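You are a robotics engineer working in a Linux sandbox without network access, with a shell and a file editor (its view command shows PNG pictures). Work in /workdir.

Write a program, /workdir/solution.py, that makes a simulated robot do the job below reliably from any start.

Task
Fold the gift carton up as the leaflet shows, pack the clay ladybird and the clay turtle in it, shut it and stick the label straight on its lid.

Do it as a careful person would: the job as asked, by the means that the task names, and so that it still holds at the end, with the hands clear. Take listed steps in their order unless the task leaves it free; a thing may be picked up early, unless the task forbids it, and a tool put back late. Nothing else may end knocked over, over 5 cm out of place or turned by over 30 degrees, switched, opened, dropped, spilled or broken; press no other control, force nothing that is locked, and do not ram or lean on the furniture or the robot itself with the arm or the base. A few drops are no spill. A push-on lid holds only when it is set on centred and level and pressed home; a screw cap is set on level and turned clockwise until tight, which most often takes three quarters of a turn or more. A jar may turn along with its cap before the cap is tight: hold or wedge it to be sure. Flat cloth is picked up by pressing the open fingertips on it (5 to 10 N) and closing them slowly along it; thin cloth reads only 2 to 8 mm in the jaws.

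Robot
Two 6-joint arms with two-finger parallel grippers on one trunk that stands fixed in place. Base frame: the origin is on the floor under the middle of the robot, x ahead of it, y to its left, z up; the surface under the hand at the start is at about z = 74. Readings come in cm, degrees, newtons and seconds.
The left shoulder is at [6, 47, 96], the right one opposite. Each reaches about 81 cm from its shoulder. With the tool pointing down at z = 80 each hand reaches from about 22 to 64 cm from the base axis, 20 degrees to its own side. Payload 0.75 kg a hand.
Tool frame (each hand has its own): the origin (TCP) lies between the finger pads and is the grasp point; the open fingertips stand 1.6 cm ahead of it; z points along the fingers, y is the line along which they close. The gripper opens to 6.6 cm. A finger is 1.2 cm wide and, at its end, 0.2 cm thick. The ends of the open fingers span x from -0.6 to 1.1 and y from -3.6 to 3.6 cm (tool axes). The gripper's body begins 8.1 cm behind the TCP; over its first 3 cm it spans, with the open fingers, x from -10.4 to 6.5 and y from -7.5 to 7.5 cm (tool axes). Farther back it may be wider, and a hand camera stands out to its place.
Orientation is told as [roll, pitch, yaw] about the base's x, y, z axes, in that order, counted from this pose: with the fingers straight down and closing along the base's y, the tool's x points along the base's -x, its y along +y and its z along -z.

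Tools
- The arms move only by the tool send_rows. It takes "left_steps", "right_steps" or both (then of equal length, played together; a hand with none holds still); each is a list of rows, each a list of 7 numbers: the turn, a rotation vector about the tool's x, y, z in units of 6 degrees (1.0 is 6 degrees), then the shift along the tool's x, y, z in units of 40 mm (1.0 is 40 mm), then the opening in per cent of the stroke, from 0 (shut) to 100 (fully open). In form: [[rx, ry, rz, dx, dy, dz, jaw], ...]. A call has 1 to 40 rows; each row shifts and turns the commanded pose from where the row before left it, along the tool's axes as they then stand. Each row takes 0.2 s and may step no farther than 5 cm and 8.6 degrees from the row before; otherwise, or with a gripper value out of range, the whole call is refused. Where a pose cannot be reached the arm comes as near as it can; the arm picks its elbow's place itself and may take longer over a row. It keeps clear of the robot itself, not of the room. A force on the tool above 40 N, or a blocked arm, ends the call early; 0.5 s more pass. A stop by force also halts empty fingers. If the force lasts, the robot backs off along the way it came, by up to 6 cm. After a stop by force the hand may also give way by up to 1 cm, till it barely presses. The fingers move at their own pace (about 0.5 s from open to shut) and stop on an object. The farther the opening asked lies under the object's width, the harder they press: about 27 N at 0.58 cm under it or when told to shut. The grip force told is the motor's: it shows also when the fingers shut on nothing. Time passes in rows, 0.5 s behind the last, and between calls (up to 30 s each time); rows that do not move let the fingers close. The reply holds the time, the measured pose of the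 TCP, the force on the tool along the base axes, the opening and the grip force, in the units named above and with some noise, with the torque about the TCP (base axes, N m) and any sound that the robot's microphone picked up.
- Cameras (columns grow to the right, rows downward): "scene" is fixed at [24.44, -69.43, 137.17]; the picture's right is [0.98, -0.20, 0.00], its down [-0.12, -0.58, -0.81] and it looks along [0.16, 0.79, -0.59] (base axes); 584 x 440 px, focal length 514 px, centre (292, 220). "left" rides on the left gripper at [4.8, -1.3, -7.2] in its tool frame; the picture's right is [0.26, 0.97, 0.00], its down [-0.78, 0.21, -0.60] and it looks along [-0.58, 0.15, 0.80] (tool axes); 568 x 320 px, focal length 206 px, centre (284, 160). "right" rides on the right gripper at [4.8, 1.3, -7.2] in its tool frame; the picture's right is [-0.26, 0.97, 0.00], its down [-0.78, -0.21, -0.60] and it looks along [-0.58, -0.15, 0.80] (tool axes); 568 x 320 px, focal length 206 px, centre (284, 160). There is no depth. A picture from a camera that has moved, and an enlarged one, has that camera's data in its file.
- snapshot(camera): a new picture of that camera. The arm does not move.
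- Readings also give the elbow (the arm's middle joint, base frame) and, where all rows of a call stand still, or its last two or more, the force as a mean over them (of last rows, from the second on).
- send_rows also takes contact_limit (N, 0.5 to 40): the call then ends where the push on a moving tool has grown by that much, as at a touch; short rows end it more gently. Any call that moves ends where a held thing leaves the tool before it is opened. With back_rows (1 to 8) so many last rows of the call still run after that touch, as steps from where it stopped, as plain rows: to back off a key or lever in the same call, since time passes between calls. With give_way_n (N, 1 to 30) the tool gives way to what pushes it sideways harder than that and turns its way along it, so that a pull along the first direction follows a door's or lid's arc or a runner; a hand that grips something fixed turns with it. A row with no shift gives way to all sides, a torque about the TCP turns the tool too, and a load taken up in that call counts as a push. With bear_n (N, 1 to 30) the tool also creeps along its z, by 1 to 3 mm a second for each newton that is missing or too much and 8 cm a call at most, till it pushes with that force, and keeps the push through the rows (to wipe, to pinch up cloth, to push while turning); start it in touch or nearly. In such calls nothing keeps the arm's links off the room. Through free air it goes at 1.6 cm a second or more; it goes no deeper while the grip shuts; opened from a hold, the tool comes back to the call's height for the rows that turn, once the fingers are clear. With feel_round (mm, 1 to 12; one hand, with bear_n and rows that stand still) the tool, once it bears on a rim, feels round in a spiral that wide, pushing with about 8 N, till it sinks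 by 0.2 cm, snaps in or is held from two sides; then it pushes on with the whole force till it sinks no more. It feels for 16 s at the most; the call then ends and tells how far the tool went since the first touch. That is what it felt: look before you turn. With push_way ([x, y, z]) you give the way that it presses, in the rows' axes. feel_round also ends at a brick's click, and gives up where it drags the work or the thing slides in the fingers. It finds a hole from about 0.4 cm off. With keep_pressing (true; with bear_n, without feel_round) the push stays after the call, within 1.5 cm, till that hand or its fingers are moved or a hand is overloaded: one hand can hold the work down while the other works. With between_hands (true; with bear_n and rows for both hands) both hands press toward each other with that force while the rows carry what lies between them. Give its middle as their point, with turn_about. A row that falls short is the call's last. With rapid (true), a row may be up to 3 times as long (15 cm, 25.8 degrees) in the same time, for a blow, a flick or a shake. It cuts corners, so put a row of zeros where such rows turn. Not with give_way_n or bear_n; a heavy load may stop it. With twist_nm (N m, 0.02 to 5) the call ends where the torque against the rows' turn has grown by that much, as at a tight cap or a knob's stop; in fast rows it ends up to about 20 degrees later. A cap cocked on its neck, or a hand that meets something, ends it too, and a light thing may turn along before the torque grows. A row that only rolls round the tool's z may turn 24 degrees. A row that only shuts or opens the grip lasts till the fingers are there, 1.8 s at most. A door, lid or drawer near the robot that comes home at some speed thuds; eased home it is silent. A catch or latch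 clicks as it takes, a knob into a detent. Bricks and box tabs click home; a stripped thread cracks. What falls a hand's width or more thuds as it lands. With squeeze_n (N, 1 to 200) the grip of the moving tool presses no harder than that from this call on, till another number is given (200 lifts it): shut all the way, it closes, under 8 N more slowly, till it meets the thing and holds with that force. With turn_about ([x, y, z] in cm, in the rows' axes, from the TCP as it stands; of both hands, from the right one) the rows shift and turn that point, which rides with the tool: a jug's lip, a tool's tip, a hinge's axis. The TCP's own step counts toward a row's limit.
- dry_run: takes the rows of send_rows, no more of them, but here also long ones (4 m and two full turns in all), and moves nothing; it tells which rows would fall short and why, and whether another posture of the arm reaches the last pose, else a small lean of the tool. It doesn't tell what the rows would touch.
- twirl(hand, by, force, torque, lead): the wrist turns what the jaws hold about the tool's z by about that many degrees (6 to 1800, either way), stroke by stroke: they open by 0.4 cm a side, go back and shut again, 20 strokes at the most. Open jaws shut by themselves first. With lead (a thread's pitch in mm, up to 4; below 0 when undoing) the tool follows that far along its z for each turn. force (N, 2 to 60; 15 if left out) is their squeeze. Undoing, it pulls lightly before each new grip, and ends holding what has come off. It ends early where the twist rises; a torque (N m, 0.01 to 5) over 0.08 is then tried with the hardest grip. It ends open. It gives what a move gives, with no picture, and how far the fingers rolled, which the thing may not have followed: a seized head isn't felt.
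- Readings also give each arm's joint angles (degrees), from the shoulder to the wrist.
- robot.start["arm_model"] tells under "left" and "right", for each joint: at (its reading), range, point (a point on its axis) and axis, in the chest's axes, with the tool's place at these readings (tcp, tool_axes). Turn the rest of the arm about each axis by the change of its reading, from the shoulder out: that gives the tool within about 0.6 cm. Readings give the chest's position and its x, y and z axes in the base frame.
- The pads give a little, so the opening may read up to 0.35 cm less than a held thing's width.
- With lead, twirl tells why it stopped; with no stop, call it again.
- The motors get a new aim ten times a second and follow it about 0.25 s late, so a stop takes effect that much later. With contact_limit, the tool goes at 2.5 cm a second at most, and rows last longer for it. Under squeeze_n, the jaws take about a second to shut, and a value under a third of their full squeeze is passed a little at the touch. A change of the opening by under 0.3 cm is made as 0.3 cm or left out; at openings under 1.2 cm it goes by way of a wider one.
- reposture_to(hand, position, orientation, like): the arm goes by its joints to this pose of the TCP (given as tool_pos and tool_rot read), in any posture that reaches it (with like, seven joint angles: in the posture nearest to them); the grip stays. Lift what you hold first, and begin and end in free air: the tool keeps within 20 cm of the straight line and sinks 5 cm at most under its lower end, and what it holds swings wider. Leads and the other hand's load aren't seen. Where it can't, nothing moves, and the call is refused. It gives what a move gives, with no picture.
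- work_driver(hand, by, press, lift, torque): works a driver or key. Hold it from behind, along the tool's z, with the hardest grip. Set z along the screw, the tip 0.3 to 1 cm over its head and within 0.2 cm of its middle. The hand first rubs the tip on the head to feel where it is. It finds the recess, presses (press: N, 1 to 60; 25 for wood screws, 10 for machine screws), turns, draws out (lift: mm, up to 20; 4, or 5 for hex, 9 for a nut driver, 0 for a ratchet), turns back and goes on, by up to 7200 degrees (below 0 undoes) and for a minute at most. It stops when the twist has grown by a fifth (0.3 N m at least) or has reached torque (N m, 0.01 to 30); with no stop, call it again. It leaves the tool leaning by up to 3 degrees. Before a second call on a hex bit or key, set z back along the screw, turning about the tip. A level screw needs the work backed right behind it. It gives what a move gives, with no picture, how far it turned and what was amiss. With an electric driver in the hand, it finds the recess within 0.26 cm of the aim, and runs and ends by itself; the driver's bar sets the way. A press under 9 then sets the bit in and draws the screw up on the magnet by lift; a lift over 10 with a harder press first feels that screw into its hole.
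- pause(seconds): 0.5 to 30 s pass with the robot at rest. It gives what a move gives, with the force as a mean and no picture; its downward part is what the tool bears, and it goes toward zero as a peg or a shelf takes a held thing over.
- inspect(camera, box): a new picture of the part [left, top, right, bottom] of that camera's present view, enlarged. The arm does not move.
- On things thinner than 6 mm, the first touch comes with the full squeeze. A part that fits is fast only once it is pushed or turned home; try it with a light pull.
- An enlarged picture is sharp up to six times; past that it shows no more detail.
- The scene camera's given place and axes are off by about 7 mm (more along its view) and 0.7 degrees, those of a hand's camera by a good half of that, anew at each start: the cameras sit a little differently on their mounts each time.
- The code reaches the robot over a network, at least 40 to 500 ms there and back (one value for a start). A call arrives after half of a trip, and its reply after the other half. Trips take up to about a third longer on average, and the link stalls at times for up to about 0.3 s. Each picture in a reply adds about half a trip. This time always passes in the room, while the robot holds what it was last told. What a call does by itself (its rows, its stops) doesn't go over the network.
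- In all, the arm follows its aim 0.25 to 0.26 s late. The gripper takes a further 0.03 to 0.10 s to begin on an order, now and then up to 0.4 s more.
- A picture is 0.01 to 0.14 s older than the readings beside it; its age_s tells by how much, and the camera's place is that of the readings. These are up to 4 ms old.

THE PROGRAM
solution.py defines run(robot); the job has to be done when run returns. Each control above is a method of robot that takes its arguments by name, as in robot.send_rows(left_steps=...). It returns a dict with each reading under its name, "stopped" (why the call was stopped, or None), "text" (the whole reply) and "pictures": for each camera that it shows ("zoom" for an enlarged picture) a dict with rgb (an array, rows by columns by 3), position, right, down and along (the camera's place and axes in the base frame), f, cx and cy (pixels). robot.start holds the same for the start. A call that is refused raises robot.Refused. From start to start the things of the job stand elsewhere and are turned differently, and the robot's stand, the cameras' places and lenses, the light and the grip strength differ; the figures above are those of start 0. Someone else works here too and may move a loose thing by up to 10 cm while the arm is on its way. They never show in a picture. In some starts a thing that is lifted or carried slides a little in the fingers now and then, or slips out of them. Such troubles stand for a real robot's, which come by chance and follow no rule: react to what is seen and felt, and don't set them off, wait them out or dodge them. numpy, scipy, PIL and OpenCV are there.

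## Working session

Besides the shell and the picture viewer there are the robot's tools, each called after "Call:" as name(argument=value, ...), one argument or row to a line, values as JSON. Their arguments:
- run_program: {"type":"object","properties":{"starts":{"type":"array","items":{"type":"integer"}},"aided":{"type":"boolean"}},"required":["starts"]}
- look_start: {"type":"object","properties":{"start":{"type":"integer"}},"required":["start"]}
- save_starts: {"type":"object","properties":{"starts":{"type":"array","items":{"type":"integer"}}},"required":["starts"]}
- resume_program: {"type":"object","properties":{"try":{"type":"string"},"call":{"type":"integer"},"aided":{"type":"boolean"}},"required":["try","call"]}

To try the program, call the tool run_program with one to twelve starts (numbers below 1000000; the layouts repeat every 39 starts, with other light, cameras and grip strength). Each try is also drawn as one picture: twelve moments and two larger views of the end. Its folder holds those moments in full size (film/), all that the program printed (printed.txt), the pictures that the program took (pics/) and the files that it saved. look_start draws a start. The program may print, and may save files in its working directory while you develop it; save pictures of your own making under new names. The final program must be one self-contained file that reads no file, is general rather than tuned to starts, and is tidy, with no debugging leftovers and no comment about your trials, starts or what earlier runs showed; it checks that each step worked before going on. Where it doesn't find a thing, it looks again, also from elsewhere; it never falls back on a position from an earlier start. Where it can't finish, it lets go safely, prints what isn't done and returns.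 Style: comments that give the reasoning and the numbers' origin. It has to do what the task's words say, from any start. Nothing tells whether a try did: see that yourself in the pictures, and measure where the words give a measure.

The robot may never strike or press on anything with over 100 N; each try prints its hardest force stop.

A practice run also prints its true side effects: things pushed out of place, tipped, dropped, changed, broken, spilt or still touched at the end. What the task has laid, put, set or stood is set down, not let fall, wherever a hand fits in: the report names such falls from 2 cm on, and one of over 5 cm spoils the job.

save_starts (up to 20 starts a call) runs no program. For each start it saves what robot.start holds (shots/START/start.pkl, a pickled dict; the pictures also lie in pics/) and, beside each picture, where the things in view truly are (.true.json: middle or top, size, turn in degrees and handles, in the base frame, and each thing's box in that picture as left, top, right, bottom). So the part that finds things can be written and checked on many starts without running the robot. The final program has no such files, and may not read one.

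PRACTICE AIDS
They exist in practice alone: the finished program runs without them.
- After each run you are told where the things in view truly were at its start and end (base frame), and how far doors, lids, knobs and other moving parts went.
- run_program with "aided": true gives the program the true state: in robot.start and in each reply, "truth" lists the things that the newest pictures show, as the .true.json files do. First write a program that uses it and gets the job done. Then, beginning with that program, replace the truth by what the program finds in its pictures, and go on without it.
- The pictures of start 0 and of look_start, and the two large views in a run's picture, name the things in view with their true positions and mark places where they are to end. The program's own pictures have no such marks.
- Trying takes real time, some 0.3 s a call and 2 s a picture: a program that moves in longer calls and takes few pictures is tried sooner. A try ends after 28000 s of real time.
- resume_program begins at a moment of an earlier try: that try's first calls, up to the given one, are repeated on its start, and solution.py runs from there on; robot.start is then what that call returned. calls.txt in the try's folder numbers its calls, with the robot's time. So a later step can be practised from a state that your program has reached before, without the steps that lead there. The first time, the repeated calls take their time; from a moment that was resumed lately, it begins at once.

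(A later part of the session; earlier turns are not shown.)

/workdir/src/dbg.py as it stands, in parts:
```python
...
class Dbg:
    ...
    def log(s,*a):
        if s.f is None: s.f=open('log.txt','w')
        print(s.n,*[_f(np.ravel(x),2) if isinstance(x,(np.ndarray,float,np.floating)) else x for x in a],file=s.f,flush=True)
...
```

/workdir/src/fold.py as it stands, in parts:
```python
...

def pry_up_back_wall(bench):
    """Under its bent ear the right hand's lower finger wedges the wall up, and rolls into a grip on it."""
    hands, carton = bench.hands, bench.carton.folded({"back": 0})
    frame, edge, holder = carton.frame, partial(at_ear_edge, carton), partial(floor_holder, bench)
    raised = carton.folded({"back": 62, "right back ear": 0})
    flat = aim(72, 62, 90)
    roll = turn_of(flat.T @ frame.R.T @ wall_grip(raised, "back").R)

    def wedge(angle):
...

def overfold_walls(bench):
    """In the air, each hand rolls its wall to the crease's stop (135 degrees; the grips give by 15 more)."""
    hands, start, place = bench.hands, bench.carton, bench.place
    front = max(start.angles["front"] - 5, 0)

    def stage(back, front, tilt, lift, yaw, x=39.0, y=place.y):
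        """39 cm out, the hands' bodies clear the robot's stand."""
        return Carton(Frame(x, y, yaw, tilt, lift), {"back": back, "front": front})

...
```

Call:
run_program(
  starts=[3,4,25,9],
  aided=true,
)

```text
start 3: the program ran to its end; ended at 365 s after 137 calls; force stops 0; side effects: none; picture: runs/055_start3/film.png
truly, at the start (base frame, cm): gift carton middle [33.5, 0.1, 74.7], turned -90.0 degrees; clay ladybird middle [50.1, 21.9, 75.5], turned -81.0 degrees; gift carton inside top [33.9, 0.1, 74.9], turned -90.0 degrees; clay turtle middle [49.0, 34.8, 75.5], turned -90.0 degrees; label middle [43.9, -32.0, 82.1], turned -90.0 degrees; gift carton right outer wall middle [33.4, -11.2, 74.7], turned to 0.0 degrees (shut 90.0, open 0.0); gift carton right wall top middle [33.4, -14.5, 74.7], turned to -0.0 degrees (shut 90.0, open 0.0); gift carton right inner wall middle [33.4, -17.7, 74.7], turned to -0.0 degrees (shut 90.0, open 0.0); gift carton right front ear middle [25.7, -10.0, 74.7], turned to -0.0 degrees (shut 90.0, open 0.0); gift carton right back ear middle [41.1, -10.1, 74.7], turned to 0.0 degrees (shut 90.0, open 0.0); gift carton front wall middle [25.7, 0.1, 74.7], turned to 0.0 degrees (shut 90.0, open 0.0); gift carton back wall middle [41.4, 0.0, 74.7], turned to -0.0 degrees (shut 90.0, open 0.0); blue craft board middle [41.0, 0.0, 74.3], turned -90.0 degrees; gift carton left inner wall middle [33.6, 17.8, 74.7], turned to -0.0 degrees (shut 90.0, open 0.0); gift carton right lid wing middle [49.0, -9.3, 74.7], turned to 0.0 degrees (shut 90.0, open 0.0); gift carton left wall top middle [33.5, 14.6, 74.7], turned to -0.0 degrees (shut 90.0, open 0.0)
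truly, at the end (base frame, cm): gift carton middle [33.1, 4.6, 74.7], turned -92.0 degrees; clay ladybird middle [50.1, 21.9, 75.5], turned -81.0 degrees; gift carton inside top [33.5, 4.6, 74.9], turned -92.0 degrees; label middle [43.9, -32.0, 82.1], turned -90.0 degrees; gift carton right lid wing middle [40.2, -5.0, 85.1], turned to 0.1 degrees (shut 90.0, open 0.0); gift carton tuck flap middle [42.6, 4.2, 92.1], turned to -0.0 degrees (shut 90.0, open 0.0); gift carton left lid wing middle [40.9, 13.6, 85.1], turned to 1.3 degrees (shut 90.0, open 0.0); gift carton right back ear middle [38.3, -5.8, 77.5], turned to -2.6 degrees (shut 90.0, open 0.0); gift carton right front ear middle [27.2, -5.3, 77.5], turned to -0.5 degrees (shut 90.0, open 0.0); gift carton right inner wall middle [32.5, -13.2, 74.9], turned to 0.9 degrees (shut 90.0, open 0.0); gift carton right wall top middle [32.6, -10.0, 74.8], turned to 1.0 degrees (shut 90.0, open 0.0); gift carton lid middle [40.6, 4.3, 85.1], turned to -4.2 degrees (shut 90.0, open 0.0); gift carton right outer wall middle [32.7, -6.7, 74.8], turned to 0.1 degrees (shut 90.0, open 0.0); gift carton left front ear middle [29.9, 12.4, 78.0], turned to 97.2 degrees (shut 90.0, open 0.0); gift carton back wall middle [38.6, 4.4, 77.7], turned to 77.9 degrees (shut 90.0, open 0.0); gift carton left back ear middle [36.8, 12.0, 77.9], turned to 100.3 degrees (shut 90.0, open 0.0)
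truly, parts that move: gift carton right outer wall turns from 90 (shut) to 0 (open) degrees: 0 at the start, -5 to 3 on the way, 0.1 at the end; gift carton right wall top turns from 90 (shut) to 0 (open) degrees: -0 at the start, -0 to 1.6 on the way, 1 at the end; gift carton right inner wall turns from 90 (shut) to 0 (open) degrees: -0 at the start, -0 to 0.9 on the way, 0.9 at the end; gift carton right front ear turns from 90 (shut) to 0 (open) degrees: -0 at the start, -0.5 to 0.7 on the way, -0.5 at the end; gift carton right back ear turns from 90 (shut) to 0 (open) degrees: 0 at the start, -11.8 to 48.7 on the way, -2.6 at the end; gift carton front wall turns from 90 (shut) to 0 (open) degrees: 0 at the start, 0 to 134.5 on the way, 77.1 at the end; gift carton back wall turns from 90 (shut) to 0 (open) degrees: -0 at the start, -0 to 140.9 on the way, 77.9 at the end; gift carton left inner wall turns from 90 (shut) to 0 (open) degrees: -0 at the start, -0 to 0.5 on the way, 0.5 at the end
solution.py:704: RuntimeWarning: invalid value encountered in divide
  hands.arms[hand].balance = (CARD_COLOUR / np.median(card / card[:, 1:2], axis=0)).astype(np.float32)
solution.py:1900: RuntimeWarning: invalid value encountered in cast
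  if isinstance(o,np.ndarray) and o.ndim==3 and o.size>1e4: return cv2.imencode('.png',np.clip(o+.5,0,255).astype(np.uint8))[1].tobytes()
Stopped: the carton does not look as it should. Not done: fold in the right ears, fold the side walls, pack the ladybird, pack the turtle, bend the tuck flap and the left wing, bend the right wing, shut the lid, stick the label on, see that the label is straight.

start 4: the program ran to its end; ended at 81 s after 40 calls; force stops 0; side effects: none; picture: runs/055_start4/film.png
truly, at the start (base frame, cm): gift carton middle [33.6, 15.4, 74.7], turned -91.0 degrees; clay ladybird middle [46.3, 38.0, 75.5], turned 106.0 degrees; gift carton inside top [34.0, 15.3, 74.9], turned -91.0 degrees; clay turtle middle [39.0, 53.6, 75.5], turned -89.0 degrees; label middle [43.8, -16.8, 82.1], turned -91.0 degrees; gift carton right wall top middle [33.4, 0.8, 74.7], turned to -0.0 degrees (shut 90.0, open 0.0); gift carton right outer wall middle [33.5, 4.1, 74.7], turned to 0.0 degrees (shut 90.0, open 0.0); gift carton right inner wall middle [33.4, -2.4, 74.7], turned to -0.0 degrees (shut 90.0, open 0.0); gift carton right back ear middle [41.2, 5.1, 74.7], turned to 0.0 degrees (shut 90.0, open 0.0); gift carton right front ear middle [25.8, 5.3, 74.7], turned to -0.0 degrees (shut 90.0, open 0.0); gift carton right lid wing middle [49.0, 5.8, 74.7], turned to 0.0 degrees (shut 90.0, open 0.0); gift carton back wall middle [41.5, 15.3, 74.7], turned to -0.0 degrees (shut 90.0, open 0.0); blue craft board middle [41.1, 15.3, 74.3], turned -91.0 degrees; gift carton front wall middle [25.8, 15.4, 74.7], turned to 0.0 degrees (shut 90.0, open 0.0); gift carton lid middle [49.1, 15.2, 74.7], turned to -0.0 degrees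 (shut 90.0, open 0.0); label feeder middle [48.4, -16.8, 78.3], turned -91.0 degrees
truly, at the end (base frame, cm): gift carton middle [33.6, 15.4, 74.7], turned -91.0 degrees; clay ladybird middle [46.3, 38.0, 75.5], turned 106.0 degrees; gift carton inside top [34.0, 15.3, 74.9], turned -91.0 degrees; clay turtle middle [39.0, 53.6, 75.5], turned -89.0 degrees; label middle [43.8, -16.8, 82.1], turned -91.0 degrees; gift carton right inner wall middle [33.4, -2.4, 74.7], turned to -0.0 degrees (shut 90.0, open 0.0); gift carton right wall top middle [33.4, 0.8, 74.7], turned to -0.0 degrees (shut 90.0, open 0.0); gift carton right outer wall middle [33.5, 4.1, 74.7], turned to 0.0 degrees (shut 90.0, open 0.0); gift carton right back ear middle [41.2, 5.1, 74.7], turned to 0.0 degrees (shut 90.0, open 0.0); gift carton right front ear middle [25.8, 5.3, 74.7], turned to -0.0 degrees (shut 90.0, open 0.0); gift carton back wall middle [41.5, 15.3, 74.7], turned to -0.0 degrees (shut 90.0, open 0.0); blue craft board middle [41.1, 15.3, 74.3], turned -91.0 degrees; gift carton front wall middle [25.8, 15.4, 74.7], turned to 0.0 degrees (shut 90.0, open 0.0); label feeder middle [48.4, -16.8, 78.3], turned -91.0 degrees; gift carton lid middle [49.1, 15.2, 74.7], turned to -0.0 degrees (shut 90.0, open 0.0); gift carton left back ear middle [41.4, 25.4, 74.7], turned to 0.0 degrees (shut 90.0, open 0.0)
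truly, parts that move: gift carton right wall top turns from 90 (shut) to 0 (open) degrees: -0 at the start, -0 to -0 on the way, -0 at the end; gift carton right outer wall turns from 90 (shut) to 0 (open) degrees: 0 at the start, 0 to 0 on the way, 0 at the end; gift carton right inner wall turns from 90 (shut) to 0 (open) degrees: -0 at the start, -0 to -0 on the way, -0 at the end; gift carton right back ear turns from 90 (shut) to 0 (open) degrees: 0 at the start, 0 to 0 on the way, 0 at the end; gift carton right front ear turns from 90 (shut) to 0 (open) degrees: -0 at the start, -0 to -0 on the way, -0 at the end; gift carton right lid wing turns from 90 (shut) to 0 (open) degrees: 0 at the start, 0 to 0 on the way, 0 at the end; gift carton back wall turns from 90 (shut) to 0 (open) degrees: -0 at the start, -0 to -0 on the way, -0 at the end; gift carton front wall turns from 90 (shut) to 0 (open) degrees: 0 at the start, 0 to 0 on the way, 0 at the end
solution.py:704: RuntimeWarning: invalid value encountered in divide
  hands.arms[hand].balance = (CARD_COLOUR / np.median(card / card[:, 1:2], axis=0)).astype(np.float32)
solution.py:1900: RuntimeWarning: invalid value encountered in cast
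  if isinstance(o,np.ndarray) and o.ndim==3 and o.size>1e4: return cv2.imencode('.png',np.clip(o+.5,0,255).astype(np.uint8))[1].tobytes()
Stopped: the ladybird was not found. Not done: find the things, move the ladybird out of the way, move the turtle out of the way, fold up the front and back wall, fold in the left ears, fold in the right ears, fold the side walls, pack the ladybird, pack the turtle, bend the tuck flap and the left wing, bend the right wing, shut the lid, stick the label on, see that the label is straight.

start 25: the program ran to its end; ended at 426 s after 172 calls; force stops 0; side effects: none; picture: runs/055_start25/film.png
truly, at the start (base frame, cm): gift carton middle [28.4, -5.6, 74.7], turned -91.0 degrees; clay ladybird middle [50.1, 14.5, 75.5], turned 121.0 degrees; gift carton inside top [28.8, -5.6, 74.9], turned -91.0 degrees; clay turtle middle [49.2, 26.4, 75.5], turned 55.0 degrees; label middle [38.6, -37.7, 82.1], turned -91.0 degrees; gift carton left wall top middle [28.6, 9.0, 74.7], turned to -0.0 degrees (shut 90.0, open 0.0); gift carton left back ear middle [36.2, 4.4, 74.7], turned to 0.0 degrees (shut 90.0, open 0.0); gift carton left inner wall middle [28.6, 12.2, 74.7], turned to -0.0 degrees (shut 90.0, open 0.0); gift carton left outer wall middle [28.5, 5.7, 74.7], turned to 0.0 degrees (shut 90.0, open 0.0); gift carton left lid wing middle [44.0, 3.6, 74.7], turned to 0.0 degrees (shut 90.0, open 0.0); gift carton right back ear middle [36.0, -15.8, 74.7], turned to 0.0 degrees (shut 90.0, open 0.0); gift carton left front ear middle [20.8, 4.6, 74.7], turned to -0.0 degrees (shut 90.0, open 0.0); gift carton right lid wing middle [43.8, -15.1, 74.7], turned to 0.0 degrees (shut 90.0, open 0.0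); gift carton right wall top middle [28.2, -20.2, 74.7], turned to -0.0 degrees (shut 90.0, open 0.0); gift carton right outer wall middle [28.3, -16.9, 74.7], turned to 0.0 degrees (shut 90.0, open 0.0); gift carton back wall middle [36.3, -5.7, 74.7], turned to -0.0 degrees (shut 90.0, open 0.0)
truly, at the end (base frame, cm): gift carton middle [32.4, 2.8, 74.7], turned -92.0 degrees; clay ladybird middle [50.1, 14.5, 75.5], turned 121.0 degrees; gift carton inside top [32.8, 2.8, 74.9], turned -92.0 degrees; clay turtle middle [49.2, 26.4, 75.5], turned 55.0 degrees; label middle [38.6, -37.7, 82.1], turned -91.0 degrees; gift carton left lid wing middle [40.4, 11.8, 85.0], turned to 1.2 degrees (shut 90.0, open 0.0); gift carton tuck flap middle [42.0, 2.4, 92.1], turned to -0.0 degrees (shut 90.0, open 0.0); gift carton right front ear middle [26.6, -7.1, 77.5], turned to -0.4 degrees (shut 90.0, open 0.0); gift carton right inner wall middle [31.8, -15.0, 74.9], turned to 1.1 degrees (shut 90.0, open 0.0); gift carton right wall top middle [31.9, -11.8, 74.8], turned to 1.0 degrees (shut 90.0, open 0.0); gift carton right lid wing middle [39.8, -6.8, 85.0], turned to -0.2 degrees (shut 90.0, open 0.0); gift carton right outer wall middle [32.0, -8.5, 74.8], turned to 0.2 degrees (shut 90.0, open 0.0); gift carton lid middle [40.1, 2.5, 85.0], turned to 0.6 degrees (shut 90.0, open 0.0); gift carton right back ear middle [37.8, -7.5, 77.4], turned to -1.5 degrees (shut 90.0, open 0.0); gift carton left front ear middle [29.3, 10.6, 77.9], turned to 96.5 degrees (shut 90.0, open 0.0); gift carton left back ear middle [36.3, 10.2, 78.0], turned to 102.4 degrees (shut 90.0, open 0.0)
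truly, parts that move: gift carton left wall top turns from 90 (shut) to 0 (open) degrees: -0 at the start, -0 to 0.5 on the way, 0.4 at the end; gift carton left back ear turns from 90 (shut) to 0 (open) degrees: 0 at the start, -1.3 to 172 on the way, 102.4 at the end; gift carton left inner wall turns from 90 (shut) to 0 (open) degrees: -0 at the start, -0 to 0.4 on the way, 0.4 at the end; gift carton left outer wall turns from 90 (shut) to 0 (open) degrees: 0 at the start, -4.2 to 0.4 on the way, 0.1 at the end; gift carton left lid wing turns from 90 (shut) to 0 (open) degrees: 0 at the start, -3.5 to 2.5 on the way, 1.2 at the end; gift carton right back ear turns from 90 (shut) to 0 (open) degrees: 0 at the start, -11.6 to 43.5 on the way, -1.5 at the end; gift carton left front ear turns from 90 (shut) to 0 (open) degrees: -0 at the start, -0 to 166.9 on the way, 96.5 at the end; gift carton right lid wing turns from 90 (shut) to 0 (open) degrees: 0 at the start, -0.2 to 0 on the way, -0.2 at the end
Stopped: out of reach. Not done: fold in the right ears, fold the side walls, pack the ladybird, pack the turtle, bend the tuck flap and the left wing, bend the right wing, shut the lid, stick the label on, see that the label is straight.

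start 9: the program ran to its end; ended at 514 s after 202 calls; force stops 0; side effects: none; picture: runs/055_start9/film.png
truly, at the start (base frame, cm): gift carton middle [28.0, 5.9, 74.7], turned -90.0 degrees; clay ladybird middle [40.9, 27.2, 75.5], turned 63.0 degrees; gift carton inside top [28.4, 5.9, 74.9], turned -90.0 degrees; clay turtle middle [37.1, 37.2, 75.5], turned 150.0 degrees; label middle [38.7, -26.1, 82.1], turned -90.0 degrees; gift carton right back ear middle [35.8, -4.2, 74.7], turned to 0.0 degrees (shut 90.0, open 0.0); gift carton right outer wall middle [28.1, -5.4, 74.7], turned to 0.0 degrees (shut 90.0, open 0.0); gift carton back wall middle [35.9, 5.9, 74.7], turned to -0.0 degrees (shut 90.0, open 0.0); gift carton right lid wing middle [43.6, -3.4, 74.7], turned to 0.0 degrees (shut 90.0, open 0.0); gift carton right wall top middle [28.1, -8.7, 74.7], turned to -0.0 degrees (shut 90.0, open 0.0); blue craft board middle [35.5, 5.9, 74.3], turned -90.0 degrees; gift carton right inner wall middle [28.1, -11.9, 74.7], turned to -0.0 degrees (shut 90.0, open 0.0); gift carton lid middle [43.6, 5.9, 74.7], turned to -0.0 degrees (shut 90.0, open 0.0); gift carton right front ear middle [20.4, -4.3, 74.7], turned to -0.0 degrees (shut 90.0, open 0.0); gift carton front wall middle [20.2, 5.8, 74.7], turned to 0.0 degrees (shut 90.0, open 0.0); gift carton tuck flap middle [50.9, 5.9, 74.7], turned to -0.0 degrees (shut 90.0, open 0.0)
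truly, at the end (base frame, cm): gift carton middle [32.9, 9.9, 74.7], turned -93.0 degrees; clay ladybird middle [49.6, 35.4, 75.5], turned 62.0 degrees; gift carton inside top [33.3, 9.8, 74.9], turned -93.0 degrees; clay turtle middle [39.5, 43.4, 75.5], turned 150.0 degrees; label middle [38.7, -26.1, 82.1], turned -90.0 degrees; gift carton right front ear middle [26.9, 0.0, 77.5], turned to -1.4 degrees (shut 90.0, open 0.0); gift carton right inner wall middle [32.1, -7.9, 74.9], turned to 0.8 degrees (shut 90.0, open 0.0); gift carton left lid wing middle [41.1, 18.8, 85.0], turned to 1.4 degrees (shut 90.0, open 0.0); gift carton right wall top middle [32.2, -4.7, 74.8], turned to 1.0 degrees (shut 90.0, open 0.0); gift carton tuck flap middle [43.0, 9.4, 91.9], turned to -0.0 degrees (shut 90.0, open 0.0); gift carton right lid wing middle [40.3, 0.2, 85.0], turned to 0.1 degrees (shut 90.0, open 0.0); gift carton right outer wall middle [32.4, -1.4, 74.8], turned to 0.1 degrees (shut 90.0, open 0.0); gift carton right back ear middle [38.1, -0.5, 77.4], turned to -2.4 degrees (shut 90.0, open 0.0); gift carton lid middle [40.7, 9.5, 85.0], turned to -3.6 degrees (shut 90.0, open 0.0); gift carton left front ear middle [29.8, 17.7, 77.9], turned to 97.3 degrees (shut 90.0, open 0.0); gift carton left back ear middle [36.8, 17.4, 78.0], turned to 98.3 degrees (shut 90.0, open 0.0)
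truly, parts that move: gift carton right back ear turns from 90 (shut) to 0 (open) degrees: 0 at the start, -12.2 to 46.4 on the way, -2.4 at the end; gift carton right outer wall turns from 90 (shut) to 0 (open) degrees: 0 at the start, -4.9 to 3 on the way, 0.1 at the end; gift carton back wall turns from 90 (shut) to 0 (open) degrees: -0 at the start, -0 to 140.7 on the way, 75.4 at the end; gift carton right lid wing turns from 90 (shut) to 0 (open) degrees: 0 at the start, -1.3 to 0.1 on the way, 0.1 at the end; gift carton right wall top turns from 90 (shut) to 0 (open) degrees: -0 at the start, -0 to 1.2 on the way, 1 at the end; gift carton right inner wall turns from 90 (shut) to 0 (open) degrees: -0 at the start, -0 to 0.8 on the way, 0.8 at the end; gift carton lid turns from 90 (shut) to 0 (open) degrees: -0 at the start, -4.8 to -0 on the way, -3.6 at the end; gift carton right front ear turns from 90 (shut) to 0 (open) degrees: -0 at the start, -1.6 to 0.8 on the way, -1.4 at the end
Stopped: out of reach. Not done: fold in the right ears, fold the side walls, pack the ladybird, pack the turtle, bend the tuck flap and the left wing, bend the right wing, shut the lid, stick the label on, see that the label is straight.
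```

```bash
cd /workdir; cat > dev/ev.sh <<'EOF'
#!/bin/bash
# ev.sh run : troubles of all starts of a run
cd /workdir; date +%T; for R in runs/${1}*; do echo "$R $(grep '== ' $R/log.txt | tail -2 | tr '\n' ' ')"; grep -E "##|!!" $R/log.txt | grep -v "heard: click$" | cut -c1-${W:-150} | head -${2:-12}; done
EOF
chmod +x dev/ev.sh; dev/ev.sh 055
```

```text
18:03:22
runs/055_start25 108 == STEP fold_ears right t=277 17:58:54 172 == END t=426 18:01:37 
96 !! stopped in row 11 (left hand): the held thing left the tool; the commanded pose is now the measured one
116 !! right hand out of reach, approached as far as the arm can: row 3 (row 3: the arm would meet the robot's body; short by 0.9 cm and 0.0 degrees)
118 ## Upset fold_ear+14 out of reach
133 !! right hand out of reach, approached as far as the arm can: row 3 (row 3: the arm would meet the robot's body; short by 0.8 cm and 0.0 degrees)
135 ## Upset fold_ear+14 out of reach
150 !! right hand out of reach, approached as far as the arm can: row 3 (row 3: the arm would meet the robot's body; short by 0.5 cm and 0.0 degrees)
152 ## Upset fold_ear+14 out of reach
167 !! right hand out of reach, approached as far as the arm can: row 3 (row 3: the arm would meet the robot's body; short by 0.8 cm and 0.0 degrees)
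169 ## Upset fold_ear+14 out of reach
171 ## Failed attempt+8 out of reach
runs/055_start3 107 == STEP fold_ears right t=286 17:58:58 137 == END t=364 18:00:13 
111 ## Upset match+2 the carton does not look as it should
119 ## Upset match+2 the carton does not look as it should
127 ## Upset match+2 the carton does not look as it should
135 ## Upset match+2 the carton does not look as it should
136 ## Failed attempt+8 the carton does not look as it should
runs/055_start4 0 == STEP take_stock t=0 17:52:27 40 == END t=81 17:53:37 
40 ## Failed seek_animal+15 the ladybird was not found
runs/055_start9 126 == STEP fold_ears right t=337 17:59:59 202 == END t=513 18:03:07 
134 !! right hand out of reach, approached as far as the arm can: row 4 (row 4: the arm would meet the robot's body; short by 0.3 cm and 0.0 degrees)
136 ## Upset fold_ear+14 out of reach
155 !! right hand out of reach, approached as far as the arm can: row 1 (row 1: the arm would meet the robot's body; short by 0.7 cm and 0.0 degrees)
157 ## Upset fold_ear+15 out of reach
176 !! right hand out of reach, approached as far as the arm can: row 1 (row 1: the arm would meet the robot's body; short by 0.8 cm and 0.0 degrees)
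178 ## Upset fold_ear+15 out of reach
197 !! right hand out of reach, approached as far as the arm can: row 1 (row 1: the arm would meet the robot's body; short by 0.8 cm and 0.0 degrees)
199 ## Upset fold_ear+15 out of reach
201 ## Failed attempt+8 out of reach
```

```bash
cd /workdir; sed -n '/STEP fold_walls/,/^111 ##/p' runs/055_start3/log.txt | grep -v "survey+4" | cut -c1-190 | sed 's/pry_up_back_wall/pry/; s/overfold_walls/over/'
```

```text
36 == STEP fold_walls t=78 17:53:32
39 >> fit 0.2s 33.5 -0.0 -0.6 moved 0.0 -0.0 -0.2 err -0.01 -0.12 -0.63 mis 0.009 front -4/0 back -1/-0 rbe -4/0 lid 0/-0
40 pry+15 r[16.0 -24.5 34.0|0.0 -0.0 0.1|g6.59] 
42 pry+15 r[8.8 -12.2 11.1|0.5 -0.2 0.1|g6.59] l[1.7 0.9 5.2|0.2 -0.1 0.2|g0.00] 
44 pry+18 r[8.1 -12.1 4.5|-0.2 -0.0 -0.1|g6.59] l[1.5 1.1 1.5|-0.0 0.1 -0.0|g0.00] 
45 pry+18 r[8.4 -12.1 4.5|0.0 -0.1 -0.1|g6.59] 
46 pry+19 l[1.4 1.2 0.3|-0.1 0.2 -0.1|g0.00] 
47 bend_ear_up+3 r[7.9 -10.8 2.9|-0.4 0.3 -0.1|g6.59] l[1.4 1.3 0.3|-0.1 0.3 -0.1|g0.00] 
48 bend_ear_up+8 r[7.8 -10.6 3.9|-0.6 0.3 -0.3|g6.59] rbe=11
49 bend_ear_up+8 r[7.7 -10.0 5.5|-0.6 0.5 0.1|g6.59] rbe=34
50 bend_ear_up+8 r[7.7 -9.2 6.4|-0.6 0.7 0.3|g6.55] rbe=49
51 bend_ear_up+14 r[8.3 -11.7 3.8|-0.0 0.0 -0.1|g6.59] l[1.4 1.3 0.3|-0.1 0.3 -0.1|g0.00] rbe=22
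52 pry+22 r[8.6 -9.6 3.0|-0.4 0.4 -0.0|g6.59] 
53 pry+23 r[9.6 -5.6 3.0|-0.7 0.3 -0.1|g6.59] l[1.3 1.4 0.3|-0.2 0.4 -0.1|g0.00] bw=11 rbe=32
54 pry+26 r[8.7 -5.5 4.0|-0.8 0.3 -0.7|g6.59] l[1.3 1.4 0.3|-0.2 0.4 -0.1|g0.00] bw=26 rbe=34
55 pry+26 r[3.4 -6.6 4.9|-0.7 -0.1 -0.5|g6.59] l[1.3 1.4 0.3|-0.2 0.4 -0.1|g0.00] bw=67 rbe=22 rlw=-2 C[33.3 0.2 74.7 0.0 0.0]
56 pry+27 r[6.5 -6.9 3.6|-0.4 -0.4 -0.4|g0.22] bw=57 lid=-4 rbe=5 C[33.0 0.2 74.7 -3.0 0.0]
57 pry+30 l[-0.6 7.0 9.7|-0.1 0.0 -0.3|g0.00]  C[33.1 0.3 74.8 -1.0 1.0]
58 over+9 l[0.9 21.7 24.8|0.1 0.1 -0.2|g6.59] 
59 over+14 r[11.8 -7.2 13.9|-0.1 -0.0 -0.2|g0.18] bw=28 C[39.2 2.0 86.9 -19.0 2.0]
61 over+19 r[9.7 -6.1 13.9|-0.2 0.1 -0.1|g0.18]  C[37.1 3.1 86.9 -19.0 2.0]
62 over+20 l[14.3 22.8 33.8|-0.1 0.0 0.1|g6.59] 
64 over+20 l[-3.7 18.3 14.8|0.0 -0.1 0.0|g6.59] 
65 over+21 l[-1.7 10.8 14.3|-0.2 0.1 0.1|g6.59] 
66 over+22 l[-1.6 10.7 14.1|-0.1 0.0 -0.1|g0.18] bw=34 C[37.2 3.0 87.7 -19.0 8.0]
67 both_to+6 l[3.8 7.9 14.2|-1.1 -0.3 0.2|g0.22] r[12.6 -6.0 14.2|1.4 -1.6 -0.6|g0.22] bw=50 fw=134 lbe=-6 low=-3 rbe=3 C[39.2 1.8 86.8 -9.0 11.0]
70 both_to+6 l[6.0 7.8 18.7|-1.2 -0.3 -0.4|g0.22] r[9.7 -4.6 12.0|1.6 -0.8 0.6|g0.30] bw=139 fw=73 rbe=-5 rlw=0 row=-2 C[40.7 2.5 86.9 -6.0 51.0]
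72 both_to+6 l[-5.1 8.3 4.6|-0.5 0.2 -0.1|g0.22] r[5.6 -4.4 4.5|0.8 -0.6 0.2|g0.18] bw=82 fw=80 lid=-6 rbe=-3 row=3 C[33.5 2.8 76.0 -1.0 6.0]
73 let_go+6 l[-7.1 14.6 18.8|-0.1 -0.0 -0.0|g2.70] bw=79 rwt=2 C[33.1 3.3 75.6 -1.0 5.0]
74 let_go+6 r[6.0 -13.5 18.4|0.1 0.0 0.1|g2.70] low=1 C[33.2 3.3 74.7 -2.0 0.0]
80 >> fit 0.2s 33.4 3.4 -1.2 moved -1.1 1.8 -1.2 err 0.22 0.06 0.80 mis 0.014 front 82/80 back 80/79 lid -5/-6
80 == STEP fold_ears left t=210 17:56:57
80 >> fit 0.1s 33.4 3.4 -1.2 moved 0.0 0.0 0.0 err 0.22 0.06 0.80 mis 0.014 front 82/80 back 80/79
81 press_floor+7 r[-0.6 -0.2 9.9|-0.1 -0.0 -0.1|g0.00] row=1
82 press_floor+8 r[-0.0 1.2 0.2|-0.0 -0.3 -0.2|g0.00] 
84 >> fit 0.1s 33.3 3.4 -1.5 moved -0.1 0.1 -0.3 err 0.22 0.12 0.52 mis 0.023 front 82/80 back 80/79
85 fold_ear+13 l[15.4 21.1 34.2|-0.1 -0.1 -0.2|g0.00] 
87 fold_ear+13 l[-7.6 13.8 9.6|-0.1 0.1 -0.1|g0.00] 
88 fold_ear+14 l[-7.6 12.6 4.8|-0.1 0.1 0.0|g0.00] 
89 fold_ear+15 l[-4.8 8.2 2.7|0.1 0.0 -0.2|g5.48] lfe=91
90 fold_ear+16 l[-4.9 5.7 2.4|-0.0 0.1 0.0|g0.85] fw=87 lfe=168
92 fold_ear+18 l[-5.1 11.3 8.3|-0.1 -0.2 0.1|g5.59] fw=77 lfe=97
93 fold_ear+13 l[7.5 13.5 9.5|-0.1 -0.2 -0.0|g0.00] 
94 fold_ear+14 l[7.7 12.7 4.8|0.2 0.1 0.1|g0.00] 
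95 fold_ear+14 l[7.7 12.6 4.8|0.2 0.1 0.1|g0.00] 
96 fold_ear+14 l[7.6 12.6 4.7|0.0 0.1 0.0|g0.00] 
97 fold_ear+15 l[5.1 8.6 2.9|0.1 0.4 -0.0|g5.51] bw=86 lbe=83
98 fold_ear+16 l[5.0 6.0 2.6|-0.0 0.4 0.2|g0.93] bw=84 lbe=170 llw=5 lid=-3
100 fold_ear+18 l[5.0 11.4 8.3|-0.2 -0.1 0.0|g5.51] bw=79 lbe=100 llw=1
101 let_go+6 l[5.0 19.4 22.5|-0.1 -0.1 -0.0|g6.59] 
102 let_go+6 r[-0.0 -7.0 14.5|0.2 0.2 0.1|g2.52]  C[33.1 2.8 74.7 -1.0 0.0]
107 >> fit 0.1s 33.0 2.9 -1.7 moved -0.3 -0.5 -0.2 err -0.06 0.09 -0.73 mis 0.013 front 82/77 back 80/79 lfe 98/97 lbe 98/100
107 == STEP fold_ears right t=286 17:58:58
107 >> fit 0.1s 33.0 2.9 -1.7 moved 0.0 -0.0 0.0 err -0.06 0.06 -0.73 mis 0.013 front 82/77 back 80/79
108 press_floor+7 l[-0.6 0.2 10.1|-0.0 0.0 0.1|g0.00] 
109 press_floor+8 l[-0.2 -1.3 0.2|-0.2 0.2 -0.2|g0.00] 
111 >> fit 0.1s 33.0 2.9 -1.7 moved 0.0 0.0 0.0 err 0.04 -0.04 -0.73 mis 1.000 front 82/77 back 80/79
111 ## Upset match+2 the carton does not look as it should
```

```bash
cd /workdir; wc -l src/*.py
```

```text
    15 src/air.py
   133 src/animals.py
   138 src/bench.py
    84 src/carton.py
   427 src/core.py
   103 src/dbg.py
    89 src/dry.py
     8 src/ed.py
     3 src/env.py
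   178 src/eyes.py
   372 src/fold.py
    74 src/geo.py
   277 src/lid.py
   279 src/see.py
  2180 total
```

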